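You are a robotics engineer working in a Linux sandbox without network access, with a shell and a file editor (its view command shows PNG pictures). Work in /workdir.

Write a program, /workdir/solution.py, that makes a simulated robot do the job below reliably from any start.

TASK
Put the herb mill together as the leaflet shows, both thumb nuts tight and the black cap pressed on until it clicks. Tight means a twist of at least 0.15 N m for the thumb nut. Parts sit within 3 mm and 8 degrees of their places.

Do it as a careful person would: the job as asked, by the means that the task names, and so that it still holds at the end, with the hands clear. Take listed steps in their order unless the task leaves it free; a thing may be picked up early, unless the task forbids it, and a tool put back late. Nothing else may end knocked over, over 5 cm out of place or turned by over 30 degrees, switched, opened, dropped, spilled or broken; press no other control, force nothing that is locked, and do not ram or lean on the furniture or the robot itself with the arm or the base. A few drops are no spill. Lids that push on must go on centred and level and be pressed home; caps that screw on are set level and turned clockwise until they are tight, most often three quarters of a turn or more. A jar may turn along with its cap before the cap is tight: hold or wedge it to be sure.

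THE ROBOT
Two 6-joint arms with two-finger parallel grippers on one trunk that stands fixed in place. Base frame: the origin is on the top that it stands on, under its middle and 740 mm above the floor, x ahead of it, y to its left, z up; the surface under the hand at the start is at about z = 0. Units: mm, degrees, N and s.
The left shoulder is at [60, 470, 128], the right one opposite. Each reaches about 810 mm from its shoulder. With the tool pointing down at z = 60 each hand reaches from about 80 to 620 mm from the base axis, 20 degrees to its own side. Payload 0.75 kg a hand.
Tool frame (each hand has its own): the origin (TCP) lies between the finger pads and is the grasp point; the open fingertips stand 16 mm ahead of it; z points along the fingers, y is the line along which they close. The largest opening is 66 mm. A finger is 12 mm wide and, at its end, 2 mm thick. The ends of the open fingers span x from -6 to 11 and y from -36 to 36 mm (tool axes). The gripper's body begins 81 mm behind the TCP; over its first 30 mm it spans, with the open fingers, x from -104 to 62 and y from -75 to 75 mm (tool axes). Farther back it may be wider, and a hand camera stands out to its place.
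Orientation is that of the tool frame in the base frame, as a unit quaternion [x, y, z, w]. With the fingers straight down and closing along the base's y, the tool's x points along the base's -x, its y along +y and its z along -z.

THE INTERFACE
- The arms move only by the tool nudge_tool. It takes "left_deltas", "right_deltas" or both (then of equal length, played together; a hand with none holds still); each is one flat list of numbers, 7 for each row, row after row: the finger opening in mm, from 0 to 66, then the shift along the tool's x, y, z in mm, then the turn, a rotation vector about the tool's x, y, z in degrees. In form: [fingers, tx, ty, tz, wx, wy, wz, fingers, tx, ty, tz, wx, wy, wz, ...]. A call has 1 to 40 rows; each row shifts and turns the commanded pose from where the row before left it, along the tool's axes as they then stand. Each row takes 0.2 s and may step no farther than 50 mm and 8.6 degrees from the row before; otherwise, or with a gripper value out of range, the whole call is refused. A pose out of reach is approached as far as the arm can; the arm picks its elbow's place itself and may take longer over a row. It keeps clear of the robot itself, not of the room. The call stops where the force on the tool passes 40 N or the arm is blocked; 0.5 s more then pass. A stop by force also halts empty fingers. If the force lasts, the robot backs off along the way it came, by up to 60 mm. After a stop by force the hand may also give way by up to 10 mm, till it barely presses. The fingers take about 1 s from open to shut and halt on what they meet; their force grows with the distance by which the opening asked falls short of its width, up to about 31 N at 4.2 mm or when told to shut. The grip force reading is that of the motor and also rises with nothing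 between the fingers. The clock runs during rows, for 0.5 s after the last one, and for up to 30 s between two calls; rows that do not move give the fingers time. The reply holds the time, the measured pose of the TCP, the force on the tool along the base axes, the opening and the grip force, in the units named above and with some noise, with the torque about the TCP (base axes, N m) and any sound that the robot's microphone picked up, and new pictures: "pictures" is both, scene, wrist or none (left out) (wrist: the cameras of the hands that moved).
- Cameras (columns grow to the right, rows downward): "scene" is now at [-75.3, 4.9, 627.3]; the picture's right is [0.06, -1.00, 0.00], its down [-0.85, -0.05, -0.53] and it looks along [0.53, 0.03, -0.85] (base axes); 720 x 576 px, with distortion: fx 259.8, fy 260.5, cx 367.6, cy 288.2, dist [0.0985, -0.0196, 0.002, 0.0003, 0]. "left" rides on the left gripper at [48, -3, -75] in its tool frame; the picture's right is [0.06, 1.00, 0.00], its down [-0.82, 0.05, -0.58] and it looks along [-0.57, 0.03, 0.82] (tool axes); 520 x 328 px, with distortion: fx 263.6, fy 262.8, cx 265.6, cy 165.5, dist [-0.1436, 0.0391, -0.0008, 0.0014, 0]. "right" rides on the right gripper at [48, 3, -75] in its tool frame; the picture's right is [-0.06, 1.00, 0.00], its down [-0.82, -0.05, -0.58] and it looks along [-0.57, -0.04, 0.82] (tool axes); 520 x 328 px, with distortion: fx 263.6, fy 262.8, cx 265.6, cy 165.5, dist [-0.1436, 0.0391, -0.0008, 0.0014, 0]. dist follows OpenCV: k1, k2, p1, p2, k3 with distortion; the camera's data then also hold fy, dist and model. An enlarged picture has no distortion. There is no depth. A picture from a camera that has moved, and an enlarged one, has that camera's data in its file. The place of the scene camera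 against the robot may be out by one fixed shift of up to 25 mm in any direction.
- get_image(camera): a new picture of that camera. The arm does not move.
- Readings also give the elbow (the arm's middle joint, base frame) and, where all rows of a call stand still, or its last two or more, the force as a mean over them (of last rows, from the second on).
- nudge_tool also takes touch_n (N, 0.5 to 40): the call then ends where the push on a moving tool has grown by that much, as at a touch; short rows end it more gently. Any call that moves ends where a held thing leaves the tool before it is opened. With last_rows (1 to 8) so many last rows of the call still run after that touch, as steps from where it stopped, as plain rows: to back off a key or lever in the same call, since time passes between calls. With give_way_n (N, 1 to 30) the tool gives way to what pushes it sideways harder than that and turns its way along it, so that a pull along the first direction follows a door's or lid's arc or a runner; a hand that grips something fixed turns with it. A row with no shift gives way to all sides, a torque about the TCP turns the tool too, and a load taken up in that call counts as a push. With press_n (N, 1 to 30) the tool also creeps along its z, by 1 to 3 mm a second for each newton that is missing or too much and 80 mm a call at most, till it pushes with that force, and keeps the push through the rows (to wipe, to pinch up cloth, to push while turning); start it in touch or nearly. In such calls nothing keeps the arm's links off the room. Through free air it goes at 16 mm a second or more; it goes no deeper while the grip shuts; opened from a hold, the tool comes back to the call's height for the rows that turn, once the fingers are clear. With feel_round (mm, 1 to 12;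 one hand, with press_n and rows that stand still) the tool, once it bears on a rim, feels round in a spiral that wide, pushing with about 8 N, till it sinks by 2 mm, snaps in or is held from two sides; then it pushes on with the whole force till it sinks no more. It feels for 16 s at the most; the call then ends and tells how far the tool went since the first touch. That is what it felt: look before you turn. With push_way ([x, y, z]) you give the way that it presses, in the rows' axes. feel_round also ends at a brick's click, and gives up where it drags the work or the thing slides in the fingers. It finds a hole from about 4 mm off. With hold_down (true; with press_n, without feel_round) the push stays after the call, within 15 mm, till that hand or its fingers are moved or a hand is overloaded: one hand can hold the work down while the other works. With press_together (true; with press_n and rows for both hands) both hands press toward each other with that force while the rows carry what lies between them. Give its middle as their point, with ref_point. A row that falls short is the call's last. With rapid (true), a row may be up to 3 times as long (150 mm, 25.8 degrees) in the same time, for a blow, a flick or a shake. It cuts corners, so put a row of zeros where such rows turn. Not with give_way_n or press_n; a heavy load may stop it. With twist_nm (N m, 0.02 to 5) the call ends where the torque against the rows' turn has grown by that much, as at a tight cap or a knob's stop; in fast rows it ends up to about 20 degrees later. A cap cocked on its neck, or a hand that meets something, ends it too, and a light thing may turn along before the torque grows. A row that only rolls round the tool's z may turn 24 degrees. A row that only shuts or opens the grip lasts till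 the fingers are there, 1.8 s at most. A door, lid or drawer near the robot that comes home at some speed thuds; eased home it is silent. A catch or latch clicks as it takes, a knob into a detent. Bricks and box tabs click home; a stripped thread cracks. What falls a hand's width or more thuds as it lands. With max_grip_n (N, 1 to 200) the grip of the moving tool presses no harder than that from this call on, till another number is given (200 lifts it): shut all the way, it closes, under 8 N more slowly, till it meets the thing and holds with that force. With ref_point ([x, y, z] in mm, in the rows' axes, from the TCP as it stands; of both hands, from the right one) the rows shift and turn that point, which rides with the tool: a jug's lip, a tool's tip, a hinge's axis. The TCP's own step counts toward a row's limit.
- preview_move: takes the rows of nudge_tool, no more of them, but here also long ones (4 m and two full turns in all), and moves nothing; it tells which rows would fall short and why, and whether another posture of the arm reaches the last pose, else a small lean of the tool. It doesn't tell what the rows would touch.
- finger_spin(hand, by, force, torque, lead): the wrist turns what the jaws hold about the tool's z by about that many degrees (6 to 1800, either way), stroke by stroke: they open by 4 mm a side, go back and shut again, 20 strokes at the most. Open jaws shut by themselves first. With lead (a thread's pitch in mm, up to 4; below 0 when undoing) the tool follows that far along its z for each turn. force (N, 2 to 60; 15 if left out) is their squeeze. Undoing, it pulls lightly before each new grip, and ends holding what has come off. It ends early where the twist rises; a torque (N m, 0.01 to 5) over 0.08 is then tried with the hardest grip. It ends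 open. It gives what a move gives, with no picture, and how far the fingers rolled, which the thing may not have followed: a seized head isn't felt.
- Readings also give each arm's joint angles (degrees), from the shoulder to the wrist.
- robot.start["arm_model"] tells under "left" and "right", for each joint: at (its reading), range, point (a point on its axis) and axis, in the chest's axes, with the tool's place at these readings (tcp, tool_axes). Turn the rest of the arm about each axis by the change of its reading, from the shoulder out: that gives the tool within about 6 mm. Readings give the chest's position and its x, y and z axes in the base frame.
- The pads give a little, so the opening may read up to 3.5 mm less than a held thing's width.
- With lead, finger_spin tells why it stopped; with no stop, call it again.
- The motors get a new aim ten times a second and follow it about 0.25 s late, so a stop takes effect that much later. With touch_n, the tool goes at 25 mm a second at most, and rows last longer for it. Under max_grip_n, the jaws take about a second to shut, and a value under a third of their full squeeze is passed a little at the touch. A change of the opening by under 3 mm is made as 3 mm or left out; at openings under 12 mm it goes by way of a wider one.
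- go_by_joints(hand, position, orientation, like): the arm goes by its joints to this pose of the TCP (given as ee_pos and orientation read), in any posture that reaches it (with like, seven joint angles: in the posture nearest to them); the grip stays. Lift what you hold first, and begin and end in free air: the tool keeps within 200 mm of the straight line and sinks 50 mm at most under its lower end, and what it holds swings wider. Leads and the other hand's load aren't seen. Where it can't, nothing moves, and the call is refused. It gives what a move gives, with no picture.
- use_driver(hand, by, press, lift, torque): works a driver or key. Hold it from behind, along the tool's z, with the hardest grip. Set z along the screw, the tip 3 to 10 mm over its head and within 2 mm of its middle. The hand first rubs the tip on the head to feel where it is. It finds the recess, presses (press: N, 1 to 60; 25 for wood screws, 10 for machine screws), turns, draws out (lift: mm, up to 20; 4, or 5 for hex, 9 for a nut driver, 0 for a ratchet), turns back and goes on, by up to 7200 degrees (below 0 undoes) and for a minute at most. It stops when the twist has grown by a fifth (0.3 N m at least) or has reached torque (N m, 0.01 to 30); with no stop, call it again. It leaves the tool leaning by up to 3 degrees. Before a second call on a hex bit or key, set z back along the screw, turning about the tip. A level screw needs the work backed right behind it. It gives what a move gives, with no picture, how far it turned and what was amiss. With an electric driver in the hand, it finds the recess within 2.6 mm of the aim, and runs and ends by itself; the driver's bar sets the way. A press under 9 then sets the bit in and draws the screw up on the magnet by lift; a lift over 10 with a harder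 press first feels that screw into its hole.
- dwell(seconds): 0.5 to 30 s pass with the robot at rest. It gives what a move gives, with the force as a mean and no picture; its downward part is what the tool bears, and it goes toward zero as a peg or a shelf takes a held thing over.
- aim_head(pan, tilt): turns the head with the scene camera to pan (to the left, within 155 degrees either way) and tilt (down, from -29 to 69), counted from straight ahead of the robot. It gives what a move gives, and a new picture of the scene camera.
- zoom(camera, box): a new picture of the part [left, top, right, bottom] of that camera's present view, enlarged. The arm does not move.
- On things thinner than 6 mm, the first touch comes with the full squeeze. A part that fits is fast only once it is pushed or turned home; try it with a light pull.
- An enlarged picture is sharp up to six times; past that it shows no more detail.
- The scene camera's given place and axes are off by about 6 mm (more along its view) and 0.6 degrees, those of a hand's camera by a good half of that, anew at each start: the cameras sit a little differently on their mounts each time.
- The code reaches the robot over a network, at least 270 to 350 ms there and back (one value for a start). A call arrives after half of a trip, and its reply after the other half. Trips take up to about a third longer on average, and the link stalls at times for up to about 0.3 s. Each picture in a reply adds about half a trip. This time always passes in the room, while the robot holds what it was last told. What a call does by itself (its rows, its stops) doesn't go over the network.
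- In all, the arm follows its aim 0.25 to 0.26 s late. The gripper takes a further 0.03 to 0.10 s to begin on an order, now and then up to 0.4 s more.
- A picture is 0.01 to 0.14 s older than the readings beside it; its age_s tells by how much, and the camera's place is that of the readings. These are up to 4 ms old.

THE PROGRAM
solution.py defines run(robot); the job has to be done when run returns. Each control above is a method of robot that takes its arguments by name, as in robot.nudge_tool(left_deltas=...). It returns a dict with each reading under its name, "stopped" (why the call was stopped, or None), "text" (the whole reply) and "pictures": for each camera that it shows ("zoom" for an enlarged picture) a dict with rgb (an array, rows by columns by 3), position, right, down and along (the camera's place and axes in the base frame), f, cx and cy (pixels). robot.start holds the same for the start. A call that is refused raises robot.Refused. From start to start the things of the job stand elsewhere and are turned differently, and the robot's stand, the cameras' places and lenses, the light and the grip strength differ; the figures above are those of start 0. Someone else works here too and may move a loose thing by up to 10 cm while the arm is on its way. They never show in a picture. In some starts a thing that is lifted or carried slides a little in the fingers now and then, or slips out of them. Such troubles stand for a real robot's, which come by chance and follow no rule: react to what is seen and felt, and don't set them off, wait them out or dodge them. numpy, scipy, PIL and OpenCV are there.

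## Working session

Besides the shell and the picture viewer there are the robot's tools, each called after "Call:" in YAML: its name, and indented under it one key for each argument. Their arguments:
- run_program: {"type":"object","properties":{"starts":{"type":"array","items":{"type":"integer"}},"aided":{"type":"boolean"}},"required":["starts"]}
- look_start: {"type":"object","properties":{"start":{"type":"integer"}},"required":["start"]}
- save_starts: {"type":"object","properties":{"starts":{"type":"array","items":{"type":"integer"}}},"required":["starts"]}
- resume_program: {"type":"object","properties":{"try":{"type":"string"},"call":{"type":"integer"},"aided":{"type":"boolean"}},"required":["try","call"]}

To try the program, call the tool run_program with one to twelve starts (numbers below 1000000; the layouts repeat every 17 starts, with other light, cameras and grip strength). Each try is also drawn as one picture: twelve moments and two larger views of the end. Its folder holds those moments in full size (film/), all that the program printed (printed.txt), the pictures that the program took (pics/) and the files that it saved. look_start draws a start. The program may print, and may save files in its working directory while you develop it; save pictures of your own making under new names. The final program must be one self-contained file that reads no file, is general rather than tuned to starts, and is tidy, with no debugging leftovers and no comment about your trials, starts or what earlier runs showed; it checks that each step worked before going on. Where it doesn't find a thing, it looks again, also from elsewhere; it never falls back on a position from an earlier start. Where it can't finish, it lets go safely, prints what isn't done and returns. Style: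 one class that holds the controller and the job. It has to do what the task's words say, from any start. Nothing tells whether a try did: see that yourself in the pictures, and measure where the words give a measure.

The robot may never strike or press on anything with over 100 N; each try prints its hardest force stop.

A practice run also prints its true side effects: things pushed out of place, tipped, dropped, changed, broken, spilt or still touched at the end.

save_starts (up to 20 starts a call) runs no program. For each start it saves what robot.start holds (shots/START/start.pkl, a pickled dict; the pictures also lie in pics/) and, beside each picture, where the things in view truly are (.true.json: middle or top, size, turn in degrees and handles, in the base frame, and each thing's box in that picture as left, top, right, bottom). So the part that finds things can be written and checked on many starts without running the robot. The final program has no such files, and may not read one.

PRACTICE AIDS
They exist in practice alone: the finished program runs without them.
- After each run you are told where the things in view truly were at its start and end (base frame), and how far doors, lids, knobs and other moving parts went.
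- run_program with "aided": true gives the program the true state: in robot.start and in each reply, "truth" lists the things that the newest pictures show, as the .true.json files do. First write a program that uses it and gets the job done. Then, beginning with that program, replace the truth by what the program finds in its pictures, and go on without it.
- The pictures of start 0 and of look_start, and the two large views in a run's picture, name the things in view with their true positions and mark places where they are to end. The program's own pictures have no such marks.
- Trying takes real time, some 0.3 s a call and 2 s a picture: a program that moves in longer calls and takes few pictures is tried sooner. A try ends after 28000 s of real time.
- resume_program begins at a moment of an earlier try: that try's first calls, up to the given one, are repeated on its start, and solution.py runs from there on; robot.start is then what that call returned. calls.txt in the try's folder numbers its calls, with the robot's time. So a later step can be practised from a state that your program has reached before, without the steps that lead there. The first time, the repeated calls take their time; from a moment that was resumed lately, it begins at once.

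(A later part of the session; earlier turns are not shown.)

```bash
cd /workdir; awk 'length>120 {print FILENAME":"FNR": "length": "$0}' dev/src/*.py; cat runs/064_start104/printed.txt; grep -n "twist\|PRINT\|checkpoint" runs/064_start104/log.txt | cut -c1-170 | sed -n 1,110p
```

```text
dev/src/20_shapes.py:118: 123:     half = [closed(*rings[:2]), closed(*rings[1:]), block(-28, 28, opening / 2, opening / 2 + 28, -79, -52), closed(*rail)]
dev/src/20_shapes.py:144: 125:     return slot(depth)[0, 3] < pose[0, 3] < 0 and abs(pose[1, 3]) < 8 and abs(heading(pose[:3, 0])) < 12 and slant(pose) < 12
dev/src/20_shapes.py:208: 124:             yield from ((gripping([-31.4, y, 34.5], pointing(yaw + 90, lean), 4), 8.2, 20, 2 + steep) for y in (-14, 0, 14))
dev/src/40_arm.py:39: 121:     return np.degrees(np.stack([-sign * yaw, shoulder, pitch - shoulder + np.pi / 2, -sign * np.arctan2(left[0], -up[0]),
dev/src/50_controller.py:330: 121:             if name not in without and norm(eye + share * (place - eye) - middle) < norm(np.ptp(cloud, axis=0)) / 2 + 60:
dev/src/60_finding.py:10: 122:         corners = [(x, y * side, z) for x, y in ((-50, 340), (170, 520), (640, 520)) for side in (1, -1) for z in (0, 70)]
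dev/src/60_finding.py:22: 123:                      candidates(mosaic([close], 200), "leaflet", np.array([170, -180]), np.array([400, 220]), stances, 6)),
dev/src/60_finding.py:107: 125:             for place, way, yaw in product(places, range(0, 360 if tilt % 180 else 1, 30), range(0, PERIOD.get(kind, 1), 8)):
dev/src/70_handling.py:55: 123:         bounds = np.where([[hold.arm is self.arms[0]] for hold in holds], *[self.strains(arm, tools) for arm in self.arms])
dev/src/70_handling.py:110: 121:         """The best way to put a part down anew, so that one of the holds can follow at once or after more such moves."""
dev/src/70_handling.py:172: 123:                 return min(self.clearance(arm, self.joints(arm, frame(shift + UP * h) @ tool), room) for h in (12, 25, 45))
dev/src/80_job.py:31: 126:         if found.quality < 0.55 or slant(found.pose) > 6 or norm((found.pose - seat)[:2, 3]) > 1.2 or not -2.5 < height < 9.5:
dev/src/85_rest.py:58: 121:                  product(range(-105, 106, 15), range(10, 61, 10), range(0, 360, 90)) if pointing(yaw, lean)[0, 2] < 0.55]
dev/src/85_rest.py:60: 124:             starts, ends = (sorted([(self.awkwardness(arm, [slot(at) @ tool], 0, room) + self.misgiving(name, arm, tool), k)
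dev/src/85_rest.py:99: 124:             seats = [seat_at(slot(depth), slot(-12), raised(slot(-12), 30), cost=150 / depth) for depth in (16, 24, 36, 48)]
dev/src/85_rest.py:118: 125:         found = refine(view, "crank", polish(view, "crank", seat, 1, 180, others, seat).pose, others, (0.6, 0.6, 1, 2, 2, 3))
dev/src/90_run.py:10: 123:                  for stance in resting(held.kind, held.origin) for rank, spot in enumerate(self.free_spots(held.name)[:60])
Attempt 1 to fit the spindle failed: the spindle does not show in the fingers.
Attempt 2 to fit the spindle failed: the spindle slipped out of the fingers.
Attempt 1 to fit the second nut failed: the second nut does not get tight.
The herb mill is put together.
2:=== checkpoint ready call 48 clock 114.1 cpu 21
16:PRINT Attempt 1 to fit the spindle failed: the spindle does not show in the fingers.
17:=== checkpoint trouble63 call 63 clock 142.0 cpu 24
47:=== checkpoint stock83 call 83 clock 191.4 cpu 37
57:PRINT Attempt 2 to fit the spindle failed: the spindle slipped out of the fingers.
58:=== checkpoint trouble96 call 96 clock 227.2 cpu 45
81:=== checkpoint stock109 call 109 clock 252.3 cpu 53
101:=== checkpoint spindle call 138 clock 309.9 cpu 55
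125:=== checkpoint ring call 170 clock 375.6 cpu 57
154:=== checkpoint hopper call 211 clock 462.1 cpu 62
247: #312 twist Mz -0.12 lag 0.00 grip 20.9 STOP
254: #319 twist Mz 0.23 lag 0.49 grip 20.8 
262: #327 twist Mz -0.07 lag 0.00 grip 20.8 STOP
270: #336 twist Mz -0.10 lag 0.00 grip 21.6 STOP
274:=== checkpoint first_nut call 341 clock 818.0 cpu 69
359: #437 twist Mz 0.12 lag -0.82 grip 20.5 
366: #442 twist Mz 0.07 lag -0.64 grip 20.7 
373: #447 twist Mz 0.16 lag -0.68 grip 21.1 
381: #452 twist Mz -0.04 lag 0.00 grip 21.2 STOP
388: #459 twist Mz 0.29 lag -0.58 grip 21.6 
396: #464 twist Mz -0.15 lag 0.00 grip 21.3 STOP
403: #472 twist Mz 0.26 lag -0.87 grip 20.4 
410: #477 twist Mz 0.27 lag -0.95 grip 20.7 
417: #482 twist Mz 0.20 lag -0.59 grip 20.6 
424: #487 twist Mz 0.24 lag -0.55 grip 21.0 
431: #492 twist Mz 0.25 lag -0.64 grip 21.1 
438: #497 twist Mz 0.20 lag -0.54 grip 20.5 
445: #502 twist Mz 0.20 lag -0.50 grip 20.9 
452: #507 twist Mz 0.20 lag -0.63 grip 20.9 
459: #512 twist Mz 0.20 lag -0.69 grip 21.0 
466: #517 twist Mz 0.17 lag -0.73 grip 21.2 
473: #522 twist Mz 0.17 lag -0.74 grip 21.0 
480: #527 twist Mz 0.16 lag -0.67 grip 20.5 
487: #532 twist Mz 0.18 lag -0.67 grip 21.0 
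494: #538 twist Mz 0.12 lag -0.67 grip 20.7 
501: #543 twist Mz 0.16 lag -0.62 grip 21.1 
508: #548 twist Mz 0.12 lag -0.57 grip 21.3 
515: #557 twist Mz 0.11 lag -0.59 grip 21.1 
522: #562 twist Mz 0.10 lag -0.52 grip 21.1 
523:PRINT Attempt 1 to fit the second nut failed: the second nut does not get tight.
524:=== checkpoint trouble562 call 562 clock 1338.9 cpu 89
546:=== checkpoint stock572 call 572 clock 1348.3 cpu 94
563: #592 twist Mz -0.10 lag 0.00 grip 21.1 STOP
570: #599 twist Mz 0.14 lag -0.56 grip 20.3 
578: #604 twist Mz -0.06 lag 0.00 grip 20.6 STOP
586: #611 twist Mz -0.07 lag 0.00 grip 20.8 STOP
590:=== checkpoint second_nut call 616 clock 1425.5 cpu 97
609:=== checkpoint lid call 642 clock 1479.3 cpu 98
627:=== checkpoint collar call 665 clock 1530.3 cpu 100
670:=== checkpoint crank call 716 clock 1635.8 cpu 108
689:=== checkpoint cap call 742 clock 1704.0 cpu 112
736:=== checkpoint box call 815 clock 1855.2 cpu 132
745:PRINT The herb mill is put together.
```

```bash
cd /workdir; for r in 064_start110 064_start144; do cat runs/$r/printed.txt; grep -n "PRINT\|STOCK\|FOUND\|PLAN\|checkpoint\|left the tool" runs/$r/log.txt | cut -c1-260 | tail -32; done
```

```text
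Attempt 1 to fit the second nut failed: the second nut slipped out of the fingers.
Attempt 2 to fit the second nut failed: the second nut is nowhere to be seen.
Attempt 3 to fit the second nut failed: no clear way for the right arm.
Attempt 4 to fit the second nut failed: the second nut is not where it was.
Attempt 5 to fit the second nut failed: the second nut is nowhere to be seen.
Attempt 6 to fit the second nut failed: the second nut is nowhere to be seen.
Giving up: it was not possible to fit the second nut. Parts not fitted: second nut, lid, collar, crank, cap, box.
241:PLAN second nut right cost 7.0 lean 16 to [ 79. -96.   0.] w 23.2 [array([  37.,   19.,  107.,   17.,   56., -108.]), array([ 61.,  30.,  89.,  13.,  49., -52.])]
252:PLAN second nut left cost 5.8 lean 0 to [ 0. 60. 82.] w 23.2 [array([68., 42., 65., -4., 70., 21.]), array([ 70.,   5., 109.,  -4.,  64., -22.])]
258:  #326 nudge_tool heard: thud | stopped in row 40 (left hand): the held thing left the tool; the commanded pose is now the measured one
259:PRINT Attempt 1 to fit the second nut failed: the second nut slipped out of the fingers.
260:=== checkpoint trouble326 call 326 clock 709.2 cpu 47
280: #351 FOUND second nut by hand q 0.73/0.80 [ 123.2 -134.4   11.6] t88.2 y-4.2 
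281: #374 FOUND second nut by hand q 0.72/1.00 [ 7.3 76.4  0. ] t0.3 y0.0 
282:STOCK {'box': '[ -48.6 -176.5    0. ] t0.0 y176.1', 'lid': '[-109.2  165.3    0. ] t0.1 y-0.0', 'spindle rest': '[  70.5 -158.3    0. ] t0.1 y89.8', 'crank': '[  40.7 -288.9    0. ] t0.1 y55.3', 'collar': '[-143.6   47.7    0. ] t0.0 y-0.0', 'cap': '[  58.
283:=== checkpoint stock443 call 443 clock 1029.5 cpu 116
284:PRINT Attempt 2 to fit the second nut failed: the second nut is nowhere to be seen.
285:=== checkpoint trouble443 call 443 clock 1029.5 cpu 116
305: #473 FOUND second nut by hand q 0.79/0.97 [ 136.6 -214.5   33.6] t89.1 y91.1 
306:STOCK {'box': '[ -48.6 -176.5    0. ] t0.0 y176.1', 'lid': '[-109.2  165.3    0. ] t0.2 y-0.0', 'spindle rest': '[  70.5 -158.3    0. ] t0.2 y89.8', 'crank': '[  40.7 -288.9    0. ] t0.1 y55.3', 'collar': '[-143.6   47.7    0. ] t0.0 y-0.0', 'cap': '[  58.
307:=== checkpoint stock473 call 473 clock 1106.3 cpu 135
308:PLAN second nut right cost 34.3 lean 116 to [  19. -246.   12.] w 23.2 [array([ 32.,  38.,  84.,  43.,  86., 117.]), array([ 53.,   1., 138.,  46.,  22., 135.])]
309:PRINT Attempt 3 to fit the second nut failed: no clear way for the right arm.
310:=== checkpoint trouble474 call 474 clock 1125.1 cpu 152
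311: #503 FOUND second nut by hand q 0.79/1.00 [ 116.7 -136.    33.6] t89.0 y-3.2 
312:STOCK {'box': '[ -48.5 -176.5    0. ] t0.1 y176.1', 'lid': '[-109.2  165.3    0. ] t0.3 y-0.0', 'spindle rest': '[  70.6 -158.3    0. ] t0.3 y89.8', 'crank': '[  40.7 -288.9    0. ] t0.1 y55.3', 'collar': '[-143.6   47.7    0. ] t0.1 y-0.0', 'cap': '[  58.
313:=== checkpoint stock503 call 503 clock 1202.0 cpu 172
314:PLAN second nut left cost 26.1 lean 116 to [139. 264.  12.] w 23.2 [array([ 73.,  36.,  76., -32.,  45., -92.]), array([ 14.,  16., 115.,  18.,  69.,  65.])]
316:PRINT Attempt 4 to fit the second nut failed: the second nut is not where it was.
317:=== checkpoint trouble507 call 507 clock 1233.2 cpu 188
338:STOCK {'box': '[ -48.5 -176.4    0. ] t0.1 y176.1', 'lid': '[-109.2  165.3    0. ] t0.3 y-0.0', 'spindle rest': '[  70.6 -158.3    0. ] t0.3 y89.8', 'crank': '[  40.8 -288.9    0. ] t0.1 y55.3', 'collar': '[-143.6   47.7    0. ] t0.1 y-0.0', 'cap': '[  58.
339:=== checkpoint stock617 call 617 clock 1558.4 cpu 255
340:PRINT Attempt 5 to fit the second nut failed: the second nut is nowhere to be seen.
341:=== checkpoint trouble617 call 617 clock 1558.4 cpu 255
361: #641 FOUND second nut by hand q 0.82/0.79 [ 123.4 -132.    11.6] t88.0 y0.4 
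362:STOCK {'box': '[ -48.5 -176.4    0. ] t0.1 y176.1', 'lid': '[-109.2  165.3    0. ] t0.4 y-0.0', 'spindle rest': '[  70.6 -158.3    0. ] t0.4 y89.8', 'crank': '[  40.8 -288.9    0. ] t0.2 y55.3', 'collar': '[-143.6   47.7    0. ] t0.1 y-0.0', 'cap': '[  58.
363:=== checkpoint stock728 call 728 clock 1887.8 cpu 316
364:PRINT Attempt 6 to fit the second nut failed: the second nut is nowhere to be seen.
365:PRINT Giving up: it was not possible to fit the second nut. Parts not fitted: second nut, lid, collar, crank, cap, box.
Attempt 1 to fit the first nut failed: the first nut does not sit right on its stud.
Attempt 2 to fit the first nut failed: no hand can bring the first nut to its place.
Attempt 3 to fit the first nut failed: no hand can bring the first nut to its place.
Attempt 4 to fit the first nut failed: no hand can bring the first nut to its place.
Giving up: it was not possible to fit the first nut. Parts not fitted: first nut, second nut, lid, collar, crank, cap, box.
2:=== checkpoint ready call 82 clock 199.4 cpu 27
3:PLAN spindle right cost 1.7 lean 32 to [ 0.  0. 53.] w 9.6 [array([  65.,    6.,  121.,   29.,   69., -129.]), array([ 68.,  31.,  71.,  27.,  59., -62.])]
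20:=== checkpoint spindle call 109 clock 244.0 cpu 29
21:PLAN ring right cost 2.8 lean 40 to [ 0.  0. 68.] w 46 [array([  20.,   23.,  109.,   36.,   71., -134.]), array([ 65.,  30.,  81.,  41.,  51., -76.])]
44:=== checkpoint ring call 144 clock 307.4 cpu 32
45:PLAN hopper left cost 0.9 lean 16 to [ 0.  0. 76.] w 20.6 [array([ 18.,  -5., 133.,  -1.,  65.,   9.]), array([ 66.,   7., 102.,  11.,  60., 119.])]
71:=== checkpoint hopper call 180 clock 375.8 cpu 36
72:PLAN first nut right cost 8.6 lean 0 to [  0. -60.  82.] w 23.2 [array([ 44.,   0., 133.,  -2.,  45.,  -0.]), array([ 75.,  33.,  65.,  -2.,  81., -14.])]
90:PRINT Attempt 1 to fit the first nut failed: the first nut does not sit right on its stud.
91:=== checkpoint trouble207 call 207 clock 423.1 cpu 38
118: #217 FOUND first nut by head q 0.88/1.00 [-68.2 -70.4  14. ] t180.0 y-180.0 
119: #220 FOUND first nut by hand q 0.83/1.00 [-68.8 -70.4  14. ] t179.3 y-180.0 
120:STOCK {'box': '[ -49.4 -178.     0. ] t0.2 y176.0', 'lid': '[-110.3  166.8    0. ] t0.1 y-0.0', 'spindle rest': '[  69.3 -159.8    0. ] t0.1 y90.0', 'crank': '[  39.3 -291.1    0. ] t0.0 y55.3', 'collar': '[-145.    48.6    0. ] t0.0 y-0.0', 'cap': '[  56.
121:=== checkpoint stock220 call 220 clock 450.3 cpu 46
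122:PRINT Attempt 2 to fit the first nut failed: no hand can bring the first nut to its place.
123:=== checkpoint trouble220 call 220 clock 450.3 cpu 166
149: #229 FOUND first nut by head q 0.87/1.00 [-68.2 -70.4  14. ] t180.0 y-180.0 
150: #232 FOUND first nut by hand q 0.83/1.00 [-68.9 -70.4  14. ] t179.1 y-180.0 
151:STOCK {'box': '[ -49.3 -178.     0. ] t0.2 y176.0', 'lid': '[-110.3  166.8    0. ] t0.2 y-0.0', 'spindle rest': '[  69.3 -159.8    0. ] t0.1 y90.0', 'crank': '[  39.3 -291.1    0. ] t0.0 y55.3', 'collar': '[-145.1   48.6    0. ] t0.0 y-0.0', 'cap': '[  56.
152:=== checkpoint stock232 call 232 clock 505.3 cpu 178
153:PRINT Attempt 3 to fit the first nut failed: no hand can bring the first nut to its place.
154:=== checkpoint trouble232 call 232 clock 505.3 cpu 291
180: #240 FOUND first nut by head q 0.88/1.00 [-68.2 -70.4  14. ] t180.0 y-180.0 
181: #243 FOUND first nut by hand q 0.83/1.00 [-68.7 -70.4  14. ] t179.3 y-180.0 
182:STOCK {'box': '[ -49.3 -178.1    0. ] t0.3 y176.1', 'lid': '[-110.3  166.8    0. ] t0.2 y-0.0', 'spindle rest': '[  69.3 -159.8    0. ] t0.1 y89.9', 'crank': '[  39.3 -291.1    0. ] t0.0 y55.3', 'collar': '[-145.    48.6    0. ] t0.0 y-0.0', 'cap': '[  56.
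183:=== checkpoint stock243 call 243 clock 557.7 cpu 301
184:PRINT Attempt 4 to fit the first nut failed: no hand can bring the first nut to its place.
185:PRINT Giving up: it was not possible to fit the first nut. Parts not fitted: first nut, second nut, lid, collar, crank, cap, box.
```

```bash
cd /workdir/dev; cat src/10_geometry.py src/20_shapes.py
```

```text
"""Put the herb mill together with two soft arms, guided by their cameras.

Things are found by fitting edge models of them to the pictures. All poses are
4 x 4 matrices in the mill's frame: the origin lies on the table under the
spindle, x points away from the robot and z up. Units are mm, degrees and N.
"""
import re
from contextlib import suppress
from functools import lru_cache, partial
from itertools import product
from types import SimpleNamespace as Record

import cv2
import numpy as np
from scipy.optimize import least_squares
from scipy.spatial import ConvexHull, cKDTree
from scipy.spatial.transform import Rotation

AHEAD, LEFT, UP = np.eye(3)
HOME = np.eye(4)


# ------------------------------------------------------------------ poses

def turn(vector):
    return cv2.Rodrigues(np.radians(np.asarray(vector, float)))[0]


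def rotvec(pose):
    return Rotation.from_matrix(pose[:3, :3]).as_rotvec(degrees=True)


def frame(place=(0, 0, 0), axes=None):
    pose = np.eye(4)
    pose[:3, 3] = place
    if axes is not None:
        pose[:3, :3] = axes
    return pose


def upright(place, yaw=0.0):
    return frame(place, turn(UP * yaw))


def inverse(pose):
    return frame(-pose[:3, :3].T @ pose[:3, 3], pose[:3, :3].T)


def carry(pose, points):
    return np.asarray(points, float) @ pose[:3, :3].T + pose[:3, 3]


def shifted(pose, change):
    """The pose moved by change[:3] and turned about its origin by change[3:]."""
    return frame(pose[:3, 3] + change[:3], turn(change[3:6]) @ pose[:3, :3])


def difference(pose, other):
    """The change that takes the other pose to this one."""
    return np.r_[pose[:3, 3] - other[:3, 3], rotvec(pose @ inverse(other))]


def raised(pose, height):
    return frame(UP * height) @ pose


def pointing(yaw, lean):
    """Tool axes with the fingers down, leaning forward in the direction yaw."""
    return turn(UP * yaw) @ turn([0, -lean, 0]) @ np.diag([-1.0, 1.0, -1.0])


def heading(vector):
    return np.degrees(np.arctan2(vector[1], vector[0]))


def slant(pose):
    return np.degrees(np.arccos(np.clip(pose[2, 2], -1, 1)))


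def wrap(angle, period=360):
    return (angle + period / 2) % period - period / 2


def norm(vectors):
    return np.linalg.norm(vectors, axis=-1)


def unit(vectors):
    return vectors / (norm(vectors)[..., None] + 1e-12)


# ----------------------------------------------------------------- shapes
# A loft is a stack of closed rings of corners; a solid is a set of lofts.

def lathe(profile, at=(0, 0), sides=40, phase=0):
    angle = np.radians(phase + np.arange(sides) * 360 / sides)
    return np.array([np.c_[at[0] + r * np.cos(angle), at[1] + r * np.sin(angle), np.full(sides, z)]
                     for r, z in profile])


def oblong(x0, x1, y0, y1, z):
    return [(x0, y0, z), (x1, y0, z), (x1, y1, z), (x0, y1, z)]


def closed(*rings):
    rings = np.array(rings, float)
    ends = [np.tile(ring.mean(0), (len(ring), 1)) for ring in (rings[0], rings[-1])]
    return np.array([ends[0], *rings, ends[1]])


def prism(corners, z0, z1):
    return closed(*[np.c_[corners, np.full(len(corners), z)] for z in (z0, z1)])


def block(x0, x1, y0, y1, z0, z1):
    return closed(oblong(x0, x1, y0, y1, z0), oblong(x0, x1, y0, y1, z1))


def tongue(start, end, radius):
    """The outline of a strip along x with a round end."""
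    angle = np.linspace(-np.pi / 2, np.pi / 2, 11)
    return np.r_[np.c_[end + radius * np.cos(angle), radius * np.sin(angle)],
                 [(start, radius), (start, -radius)]]


def mirrored(loft):
    return (loft * [1, -1, 1])[:, ::-1]


def solid(lofts, spacing=1.0, counts=None):
    """The faces of the lofts, and points along their edges with the normals to both sides."""
    faces, normals, edges = [], [], []
    for rings in lofts:
        beside = np.roll(rings, -1, 1)
        quads = np.stack([rings[:-1], beside[:-1], beside[1:], rings[1:]], 2)
        normal = unit(np.cross(quads[:, :, 2] - quads[:, :, 0], quads[:, :, 3] - quads[:, :, 1]))
        first = normal[-1:] if np.allclose(rings[0], rings[-1]) else -normal[:1]
        faces.append(quads.reshape(-1, 4, 3))
        normals.append(normal.reshape(-1, 3))
        for ends, other in ((beside[:-1], np.r_[first, normal[:-1]]), (rings[1:], np.roll(normal, 1, 1))):
            edges.append(np.stack([rings[:-1], ends, other, normal], 2).reshape(-1, 4, 3))
    edges = np.concatenate(edges)
    length = norm(edges[:, 1] - edges[:, 0])
    bend = np.sum(edges[:, 2] * edges[:, 3], 1)
    if counts is None:
        counts = np.maximum(1, np.round(length / spacing)).astype(int) * ((length > 1e-6) & (bend < 0.99999))
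    index = np.repeat(np.arange(len(edges)), counts)
    share = (np.arange(len(index)) - (np.cumsum(counts) - counts)[index] + 0.5) / counts[index]
    start, end, left, right = edges[index].transpose(1, 0, 2)
    return Record(faces=np.concatenate(faces), normals=np.concatenate(normals), counts=counts,
                  points=start + (end - start) * share[:, None], along=unit(end - start),
                  left=left, right=right, crease=bend[index] < 0.88, length=length[index] / counts[index])


def merged(solids):
    """Solids, each at its pose, as one."""
    whole = Record(**{field: np.concatenate([getattr(shape, field) for shape, _ in solids])
                      for field in ("crease", "length")})
    for field in ("faces", "points", "normals", "along", "left", "right"):
        setattr(whole, field, np.concatenate([
            getattr(shape, field) @ pose[:3, :3].T + pose[:3, 3] * (field in ("faces", "points"))
            for shape, pose in solids]))
    return whole


def surface(shape, spacing=3.0):
    """Points spread over the faces of a solid."""
    points = []
    for a, b, c, d in shape.faces:
        u, v = (np.linspace(0, 1, 2 + int(max(norm(p), norm(q)) / spacing))
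                for p, q in ((b - a, c - d), (d - a, c - b)))
        near, far = a + u[:, None] * (b - a), d + u[:, None] * (c - d)
        points.append((near + v[:, None, None] * (far - near)).reshape(-1, 3))
    points = np.concatenate(points)
    return points[np.unique(np.round(points / spacing * 1.2), axis=0, return_index=True)[1]]


def hidden(shape, eye, points):
    """Which of the points the solid hides from the eye."""
    front = np.sum((eye - shape.faces[:, 0]) * shape.normals, 1) > 0
    faces, normals, rays = (a.astype(np.float32) for a in
                            (shape.faces[front] - eye, shape.normals[front], points - eye))
    hit = rays @ normals.T - np.sum(faces[:, 0] * normals, 1) < -0.25
    for k in range(4):
        hit &= rays @ np.cross(faces[:, k], faces[:, (k + 1) % 4]).T <= 1e-3
    return hit.any(1)


# ------------------------------------------------- the mill and its parts

STUD_Y, SPINDLE_TOP, FLOOR, PLATE, REST_TOP = 60.0, 168.0, 7.0, 67.1, 22.0
ORDER = ["spindle", "ring", "hopper", "first nut", "second nut", "lid", "collar", "crank", "cap", "box"]
KIND = {"hopper": "hopper", "box": "box", "lid": "lid", "spindle rest": "rest", "crank": "crank", "ring": "ring",
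        "spindle": "spindle", "collar": "collar", "first nut": "nut", "second nut": "nut", "cap": "cap"}
LIKENESS = {"hopper": 0.7, "box": 0.72, "lid": 0.68, "rest": 0.74, "crank": 0.73, "ring": 0.7, "spindle": 0.73,
            "collar": 0.73, "nut": 0.74, "cap": 0.77}      # the least share of a thing's edges that must fit
EVIDENCE = {"hopper": 250, "box": 200, "lid": 100, "crank": 130, "ring": 80, "spindle": 70,
            "collar": 60, "nut": 33, "cap": 38}      # the least evidence for a fallen part


def mill_lofts():
    corner = np.arctan2(76, 54)
    angle = np.r_[np.linspace(-corner, corner, 13)[:-1], np.linspace(corner, np.pi - corner, 9)[:-1]]
    ways = np.c_[np.cos(np.r_[angle, angle + np.pi]), np.sin(np.r_[angle, angle + np.pi])]
    rim = 1 / np.max(np.abs(ways) / [54, 76], 1)[:, None]
    plate = np.array([np.c_[ways * r, np.full(len(ways), z)] for r, z in (
        (19.5, 57.9), (rim, 57.9), (rim, 67.1), (27.9, 67.1), (27.9, 74.5), (24.5, 74.5), (23.5, 73.5),
        (23.5, 67.4), (19.5, 67.4), (19.5, 57.9))])
    wall = block(-49.5, 50, 30.1, 44.7, 6.5, 57.9)
    stud = lathe([(8.6, 67.1), (8.1, 75.3), (3.1, 75.3), (3.1, 87.4), (2.5, 88), (0, 88)], (0, STUD_Y), 24)
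    return [plate, wall, mirrored(wall), stud, mirrored(stud), block(-77.9, 55.8, -56, 56, 0, 6.5),
            block(-11.9, 11.9, -78.2, 78.2, 0, 2.1), block(-49.5, -39, -30.1, 30.1, 48, 57.9),
            lathe([(9.3, 50), (9.3, 67.8), (5.6, 67.8), (3.8, 66), (3.8, 50)], sides=32)]


def spindle_lofts():
    return [lathe([(0, 0), (2.7, 0), (3.7, 1), (3.7, 15.1), (14.9, 15.1), (6.1, 35.4), (4.8, 35.4), (4.8, 92.6),
                   (4.1, 93.4), (0, 93.4)], sides=32),
            lathe([(4.5, 93.4), (4.5, 105.1), (3, 106.4), (0, 106.4)], sides=6, phase=30),
            lathe([(3, 106.4), (3, 114), (2, 115), (0, 115)], sides=24)]


def hopper_lofts():
    ear = prism(tongue(25, STUD_Y, 9.55), 0, 5.9)
    hole = lathe([(3.21, 5.91), (3.2, 5.91), (3.2, 0)], (STUD_Y, 0), 20)
    bridge = block(9.3, 34, -2.8, 2.8, 42, 45.7)
    return [lathe([(25, 0), (28.1, 0), (28.1, 12.1), (20.7, 12.4), (36.1, 35.9), (36.1, 48), (33.1, 48),
                   (33.1, 35.9), (17.7, 12.4), (25, 0)]),
            lathe([(4.9, 36), (10.3, 36), (10.3, 48), (4.9, 48), (4.9, 36)], sides=24),
            *[loft * [s, s, 1] for loft in (ear, hole, bridge) for s in (1, -1)]]


def crank_lofts():
    return [lathe([(0, 0), (9.1, 0), (9.1, 12), (0, 12)], sides=32), block(7, 65.2, -5.6, 5.6, 0.1, 3.1),
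            lathe([(4.56, 12.01), (4.55, 12.01), (4.55, 9)], sides=6, phase=30),
            lathe([(5.9, 3.1), (5.9, 8.6), (10.85, 17.3), (10.85, 28), (6, 33), (0, 33)], (57.6, 0), 32)]


def box_lofts():
    def ring(front, back, side, cut, z):
        return [(front, -side, z), (back - 2.3 * cut, -side, z), (back, cut - side, z), (back, side - cut, z),
                (back - 2.3 * cut, side, z), (front, side, z)]

    knob = lathe([(0, -52.5), (7.1, -52.5), (7.7, -51.9), (7.7, -42.6), (3.8, -42.6), (3.8, -35.5)], (0, 20), 20)
    return [closed(*[ring(-35.5, 52.5, 29, 2.6, z) for z in (0, 38)],
                   *[ring(-27.3, 46.6, 24.9, 0.1, z) for z in (38, 4.8)]), knob[..., [2, 0, 1]]]


def leaflet_lofts():
    return [closed(oblong(-96, -93, -210, 210, 1), oblong(53, 56, -210, 210, 265)), block(-90, 96, -210, 210, 0, 2)]


LOFTS = {
    "mill": mill_lofts(), "leaflet": leaflet_lofts(), "spindle": spindle_lofts(), "hopper": hopper_lofts(),
    "crank": crank_lofts(), "box": box_lofts(),
    "rest": [block(-32, 32, -32, 32, 0, REST_TOP), lathe([(4.51, 22.01), (4.5, 22.01), (4.5, 17)])],
    "ring": [lathe([(16.5, 0), (23, 0), (23, 19), (22, 20), (17.4, 20), (12.9, 11.8), (16.5, 0)])],
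    "nut": [lathe([(3.85, 0), (7.2, 0), (7.2, 4.3), (11.6, 4.3), (11.6, 14), (3.2, 14), (3.2, 0.7), (3.85, 0)])],
    "lid": [lathe([(5.2, 0), (37, 0), (37, 3), (12.1, 3), (12.1, 15), (5.2, 15), (5.2, 0)])],
    "collar": [lathe([(5.15, 0), (16.3, 0), (16.3, 10), (6.3, 10), (5.15, 8.8), (5.15, 0)])],
    "cap": [lathe([(3.1, 5), (3.1, 1.1), (4.2, 0), (8.8, 0), (8.8, 11.4), (5, 15), (0, 15)])],
}
SHAPES = {kind: solid(lofts, {"mill": 1.5, "leaflet": 4}.get(kind, 1)) for kind, lofts in LOFTS.items()}
SPACING = {kind: {"mill": 4.5, "leaflet": 10}.get(kind, 3) for kind in SHAPES}
CLOUDS = {kind: surface(shape, SPACING[kind]) for kind, shape in SHAPES.items()}
# For each part that is held about its axis: the width there, the height of the grip from above and from
# below, the lowest height for the fingertips, and the best lean of the hand (below 0 its camera is on top).
GRIPS = {"spindle": (9.6, 66, 66, 45, 24), "ring": (46, 15, 4, 8.6, 16), "hopper": (20.6, 43.5, 6, 36, -16),
         "nut": (23.2, 9, 7.5, 3.5, 0), "lid": (24.2, 10, 7, 4.4, -24), "collar": (33.3, 6.5, 3.5, 1.4, -24),
         "crank": (16, 7.5, 4, 1.6, -24), "cap": (17.5, 8, 3.5, 2, -24)}
# The height of each part in its place, and the heights above that at which it meets a hole or a pin.
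SEATS = {"spindle": (52.7, [15.1]), "ring": (67.5, [100, 7]), "hopper": (76, [56, 12]), "nut": (82, [6]),
         "lid": (124, [44]), "collar": (139, [29]), "crank": (149, [19, 10]), "cap": (161, [7])}
BOX_DEPTH = 88.0    # how far the box goes into the mill
KNOB = np.array([-53.0, 0.0, 20.0])     # the end of the box's knob
CRANK_KNOB = np.array([57.6, 0.0, 22.6])    # the middle of the crank's knob
STROKE = 40.0       # how far the fingers can turn a nut beside the hopper
TWIST = 0.19        # N m that a nut has to withstand; 0.15 counts as tight
PERIOD = {"box": 360, "crank": 360, "leaflet": 360, "hopper": 180, "rest": 90}     # of the looks of what is not round


# ------------------------------------------------------------ the gripper

def finger_rings(opening, thickness):
    return np.array([[(-33, 7, -54), (36, 7, -54), (36, 21, -54), (-33, 21, -54)],
                     [(-15.6, 3.1, -14), (15.5, 3.1, -14), (15.5, thickness[0], -14), (-15.6, thickness[1], -14)],
                     [(-4.5, 0, 16), (5.7, 0, 16), (5.7, thickness[2], 16), (-4.5, thickness[2], 16)]]
                    ) + [0, opening / 2, 0]


def finger_solid(opening):
    """The fingers as their own camera sees them; only the edges near the tips are kept."""
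    finger = closed(*finger_rings(opening, (5.7, 14.9, 0.55)))
    shape = solid([finger, mirrored(finger)], 0.7)
    near = shape.points[:, 2] > -13.9
    for field in ("points", "along", "left", "right", "crease", "length"):
        setattr(shape, field, getattr(shape, field)[near])
    return shape


@lru_cache(maxsize=None)
def hand_hull(opening):
    """Six-sided blocks that enclose the hand, as planes in the tool's frame; its body has room to spare."""
    rings = finger_rings(opening, (11.5, 11.5, 2))
    rail = [[(-x, y, -103), (-x, y, -79), (x, y, -79), (x, y, -103)] for x, y in ((36, 0), (26, 77))]
    half = [closed(*rings[:2]), closed(*rings[1:]), block(-28, 28, opening / 2, opening / 2 + 28, -79, -52), closed(*rail)]
    lofts = [*half, *map(mirrored, half), block(30, 71, -17, 17, -107, -69),
             block(-113, -30, -28, 28, -159, -95), block(-43, 43, -41, 41, -240, -103)]
    shape = solid(lofts, 1000)
    keep = np.tile(np.isin(np.arange(12), (0, 4, 5, 6, 7, 8)), len(lofts))
    normals = shape.normals[keep]
    return Record(normals=normals.astype(np.float32),
                  corners=np.concatenate([loft[1:3].reshape(-1, 3) for loft in lofts]),
                  levels=np.max(shape.faces[keep] @ normals[..., None], (1, 2)).astype(np.float32))


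def hull_gap(hull, pose, cloud):
    """How far the hull, at the pose, keeps from the points."""
    points = (cloud - pose[:3, 3].astype(np.float32)) @ pose[:3, :3].astype(np.float32)
    points = points[np.all((points > hull.corners.min(0) - 30) & (points < hull.corners.max(0) + 30), 1)]
    heights = hull.normals @ points.T - hull.levels[:, None]
    return float(heights.reshape(len(heights) // 6, 6, -1).max(1).min(initial=30))


def slot(depth):
    """The box's pose with its rear end this far into the mill."""
    return frame([depth - 102, 0, FLOOR])


def in_slot(pose, depth):
    """Whether a box in this pose is in its slot, at least so deep."""
    return slot(depth)[0, 3] < pose[0, 3] < 0 and abs(pose[1, 3]) < 8 and abs(heading(pose[:3, 0])) < 12 and slant(pose) < 12


def gripping(place, axes, past):
    """The tool's pose with the fingertips this far past a place."""
    return frame(place + axes[:, 2] * (past - 16), axes)


def touching_knob(axes):
    """The pose, in the box's frame, in which the shut fingers touch the end of its knob.

    Fingers that lean toward it lie against it with their sides, so that their thin tips do not dig in.
    """
    tool = gripping(KNOB, axes, np.clip(4 + 28 * axes[0, 2], 3, 13.5))
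    while hull_gap(hand_hull(0), tool, CLOUDS["box"]) < 0:
        tool = frame([-1, 0, 0]) @ tool
    return tool


def seat_at(pose, *passes, cost=0):
    return Record(pose=pose, passes=passes, cost=cost)


def period(kind, pose):
    """The turn on the table after which a thing looks the same again; 0 if every turn does."""
    return PERIOD.get(kind, 0) if abs(pose[2, 2]) > 0.98 else 360


def twins(kind):
    """The turns about its own axis that leave a round part as it is."""
    return np.array([HOME] if kind in PERIOD else [upright([0, 0, 0], yaw) for yaw in range(0, 360, 15)])


@lru_cache(maxsize=None)
def stances(kind):
    """The poses in which a part can rest on the table and that look unlike each other, the upright one first."""
    found, cloud = [HOME], CLOUDS[kind]
    faces = np.unique(ConvexHull(SHAPES[kind].faces.reshape(-1, 3)).equations.round(4), axis=0)
    heights = -(faces[:, :3] @ cloud.mean(0) + faces[:, 3])
    for face, height in sorted(zip(faces, heights), key=lambda entry: entry[1]):
        foot, down = cloud.mean(0) + height * face[:3], unit(face[:3])
        if kind not in PERIOD:
            down = np.array([norm(down[:2]), 0, down[2]])
        axes = turn([0, 180 - slant(frame(axes=np.tile(down, (3, 1)))), 0]) @ turn(UP * -heading(down))
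        if np.all(faces[:, :3] @ foot + faces[:, 3] < 0.02) and all(axes[2] @ other[2, :3] < 0.95 for other in found):
            found.append(frame(UP * -(cloud @ axes[2]).min(), axes))
    return [stance for stance in found if stance[2, 3] < 54 and abs(wrap(slant(stance), 90)) < 35
            and (kind != "collar" or slant(stance) < 170)]      # the collar is the same either way up


def resting(kind, pose):
    """The steady stances to put a part down in that lead no farther from upright than its pose is."""
    if kind == "spindle":       # it topples from its tip
        return stances(kind)[1:]
    return [stance for stance in stances(kind)
            if slant(stance) < slant(pose) + 20 and (70 < slant(stance) < 100 or abs(stance[2, 2]) > 0.85)]


def box_grasps(fallen):
    """Grasps across the box, and on its front wall."""
    for lean, yaw in product(range(-175, 176, 7), (0, 180)):
        steep = max(0, min(abs(lean), 180 - abs(lean)) - 40) / 15
        if abs(lean) < 65:
            yield from ((gripping([x, 0, 26], pointing(yaw, lean), 8), 58, 66, steep) for x in (-28, -16))
            yield from ((gripping([-31.4, y, 34.5], pointing(yaw + 90, lean), 4), 8.2, 20, 2 + steep) for y in (-14, 0, 14))
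        elif fallen:
            yield gripping([-16, 0, 12], pointing(yaw, lean), 6), 58, 66, steep


def round_grasps(kind, fallen):
    """Grasps across a part's axis; to right a fallen part, also from its side and from below."""
    width, above, below, floor, best = GRIPS[kind]
    yaws = {"crank": range(30, 360, 60), "hopper": range(0, 360, 15)}.get(kind, [0])    # the crank's hub has six flats
    ways = [(range(0, 57, 8), yaws, width, UP * above, above - floor)]
    if fallen:
        ways += [((48, 56) * (floor > 2), yaws, width, UP * above, above - 1.5),
                 ((90,), yaws, width, UP * (above + below) / 2, np.inf),
                 ((116, 124, 132, 140, 160, 180), yaws, 56.2 if kind == "hopper" else width, UP * below,
                  min(CLOUDS[kind][:, 2].max() - below - 1.5, 9))]
    if fallen and kind == "crank":
        ways += [(range(0, 181, 12), range(0, 360, 30), 21.7, CRANK_KNOB, 9)]
    for leans, yaws, width, place, room in ways:
        for lean, yaw in product(leans, yaws):
            across, along = np.sin(np.radians(lean)), abs(np.cos(np.radians(lean)))
            past = min((room - 5.7 * across) / along,
                       max((width / 2 - 1.5 - 5.7 * along) / across, 4) if across > 0.7 else 16)
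            for way in {lean, -lean}:
                yield (gripping(place, pointing(yaw, way), past), width, min(width + 14, 66),
                       min(abs(way - best), 80) / 20 + (lean > 45) + 0.2 * max(0, 4 - past))


@lru_cache(maxsize=None)
def grasps(kind, fallen=False):
    """The ways to hold a part: the tool's pose in the part's frame, the width held and the opening before."""
    cloud, usable = CLOUDS[kind].astype(np.float32), []
    for pose, width, opening, cost in box_grasps(fallen) if kind == "box" else round_grasps(kind, fallen):
        if all(hull_gap(hand_hull(opening), pose @ frame(UP * -back), cloud) > 0.8 for back in (0, 12, 25)):
            cramped = max(0, 6 - hull_gap(hand_hull(opening + 2), raised(pose, 5), cloud))
            usable.append(Record(pose=pose, width=width, opening=opening, cost=cost + 0.5 * cramped))
    return usable
```

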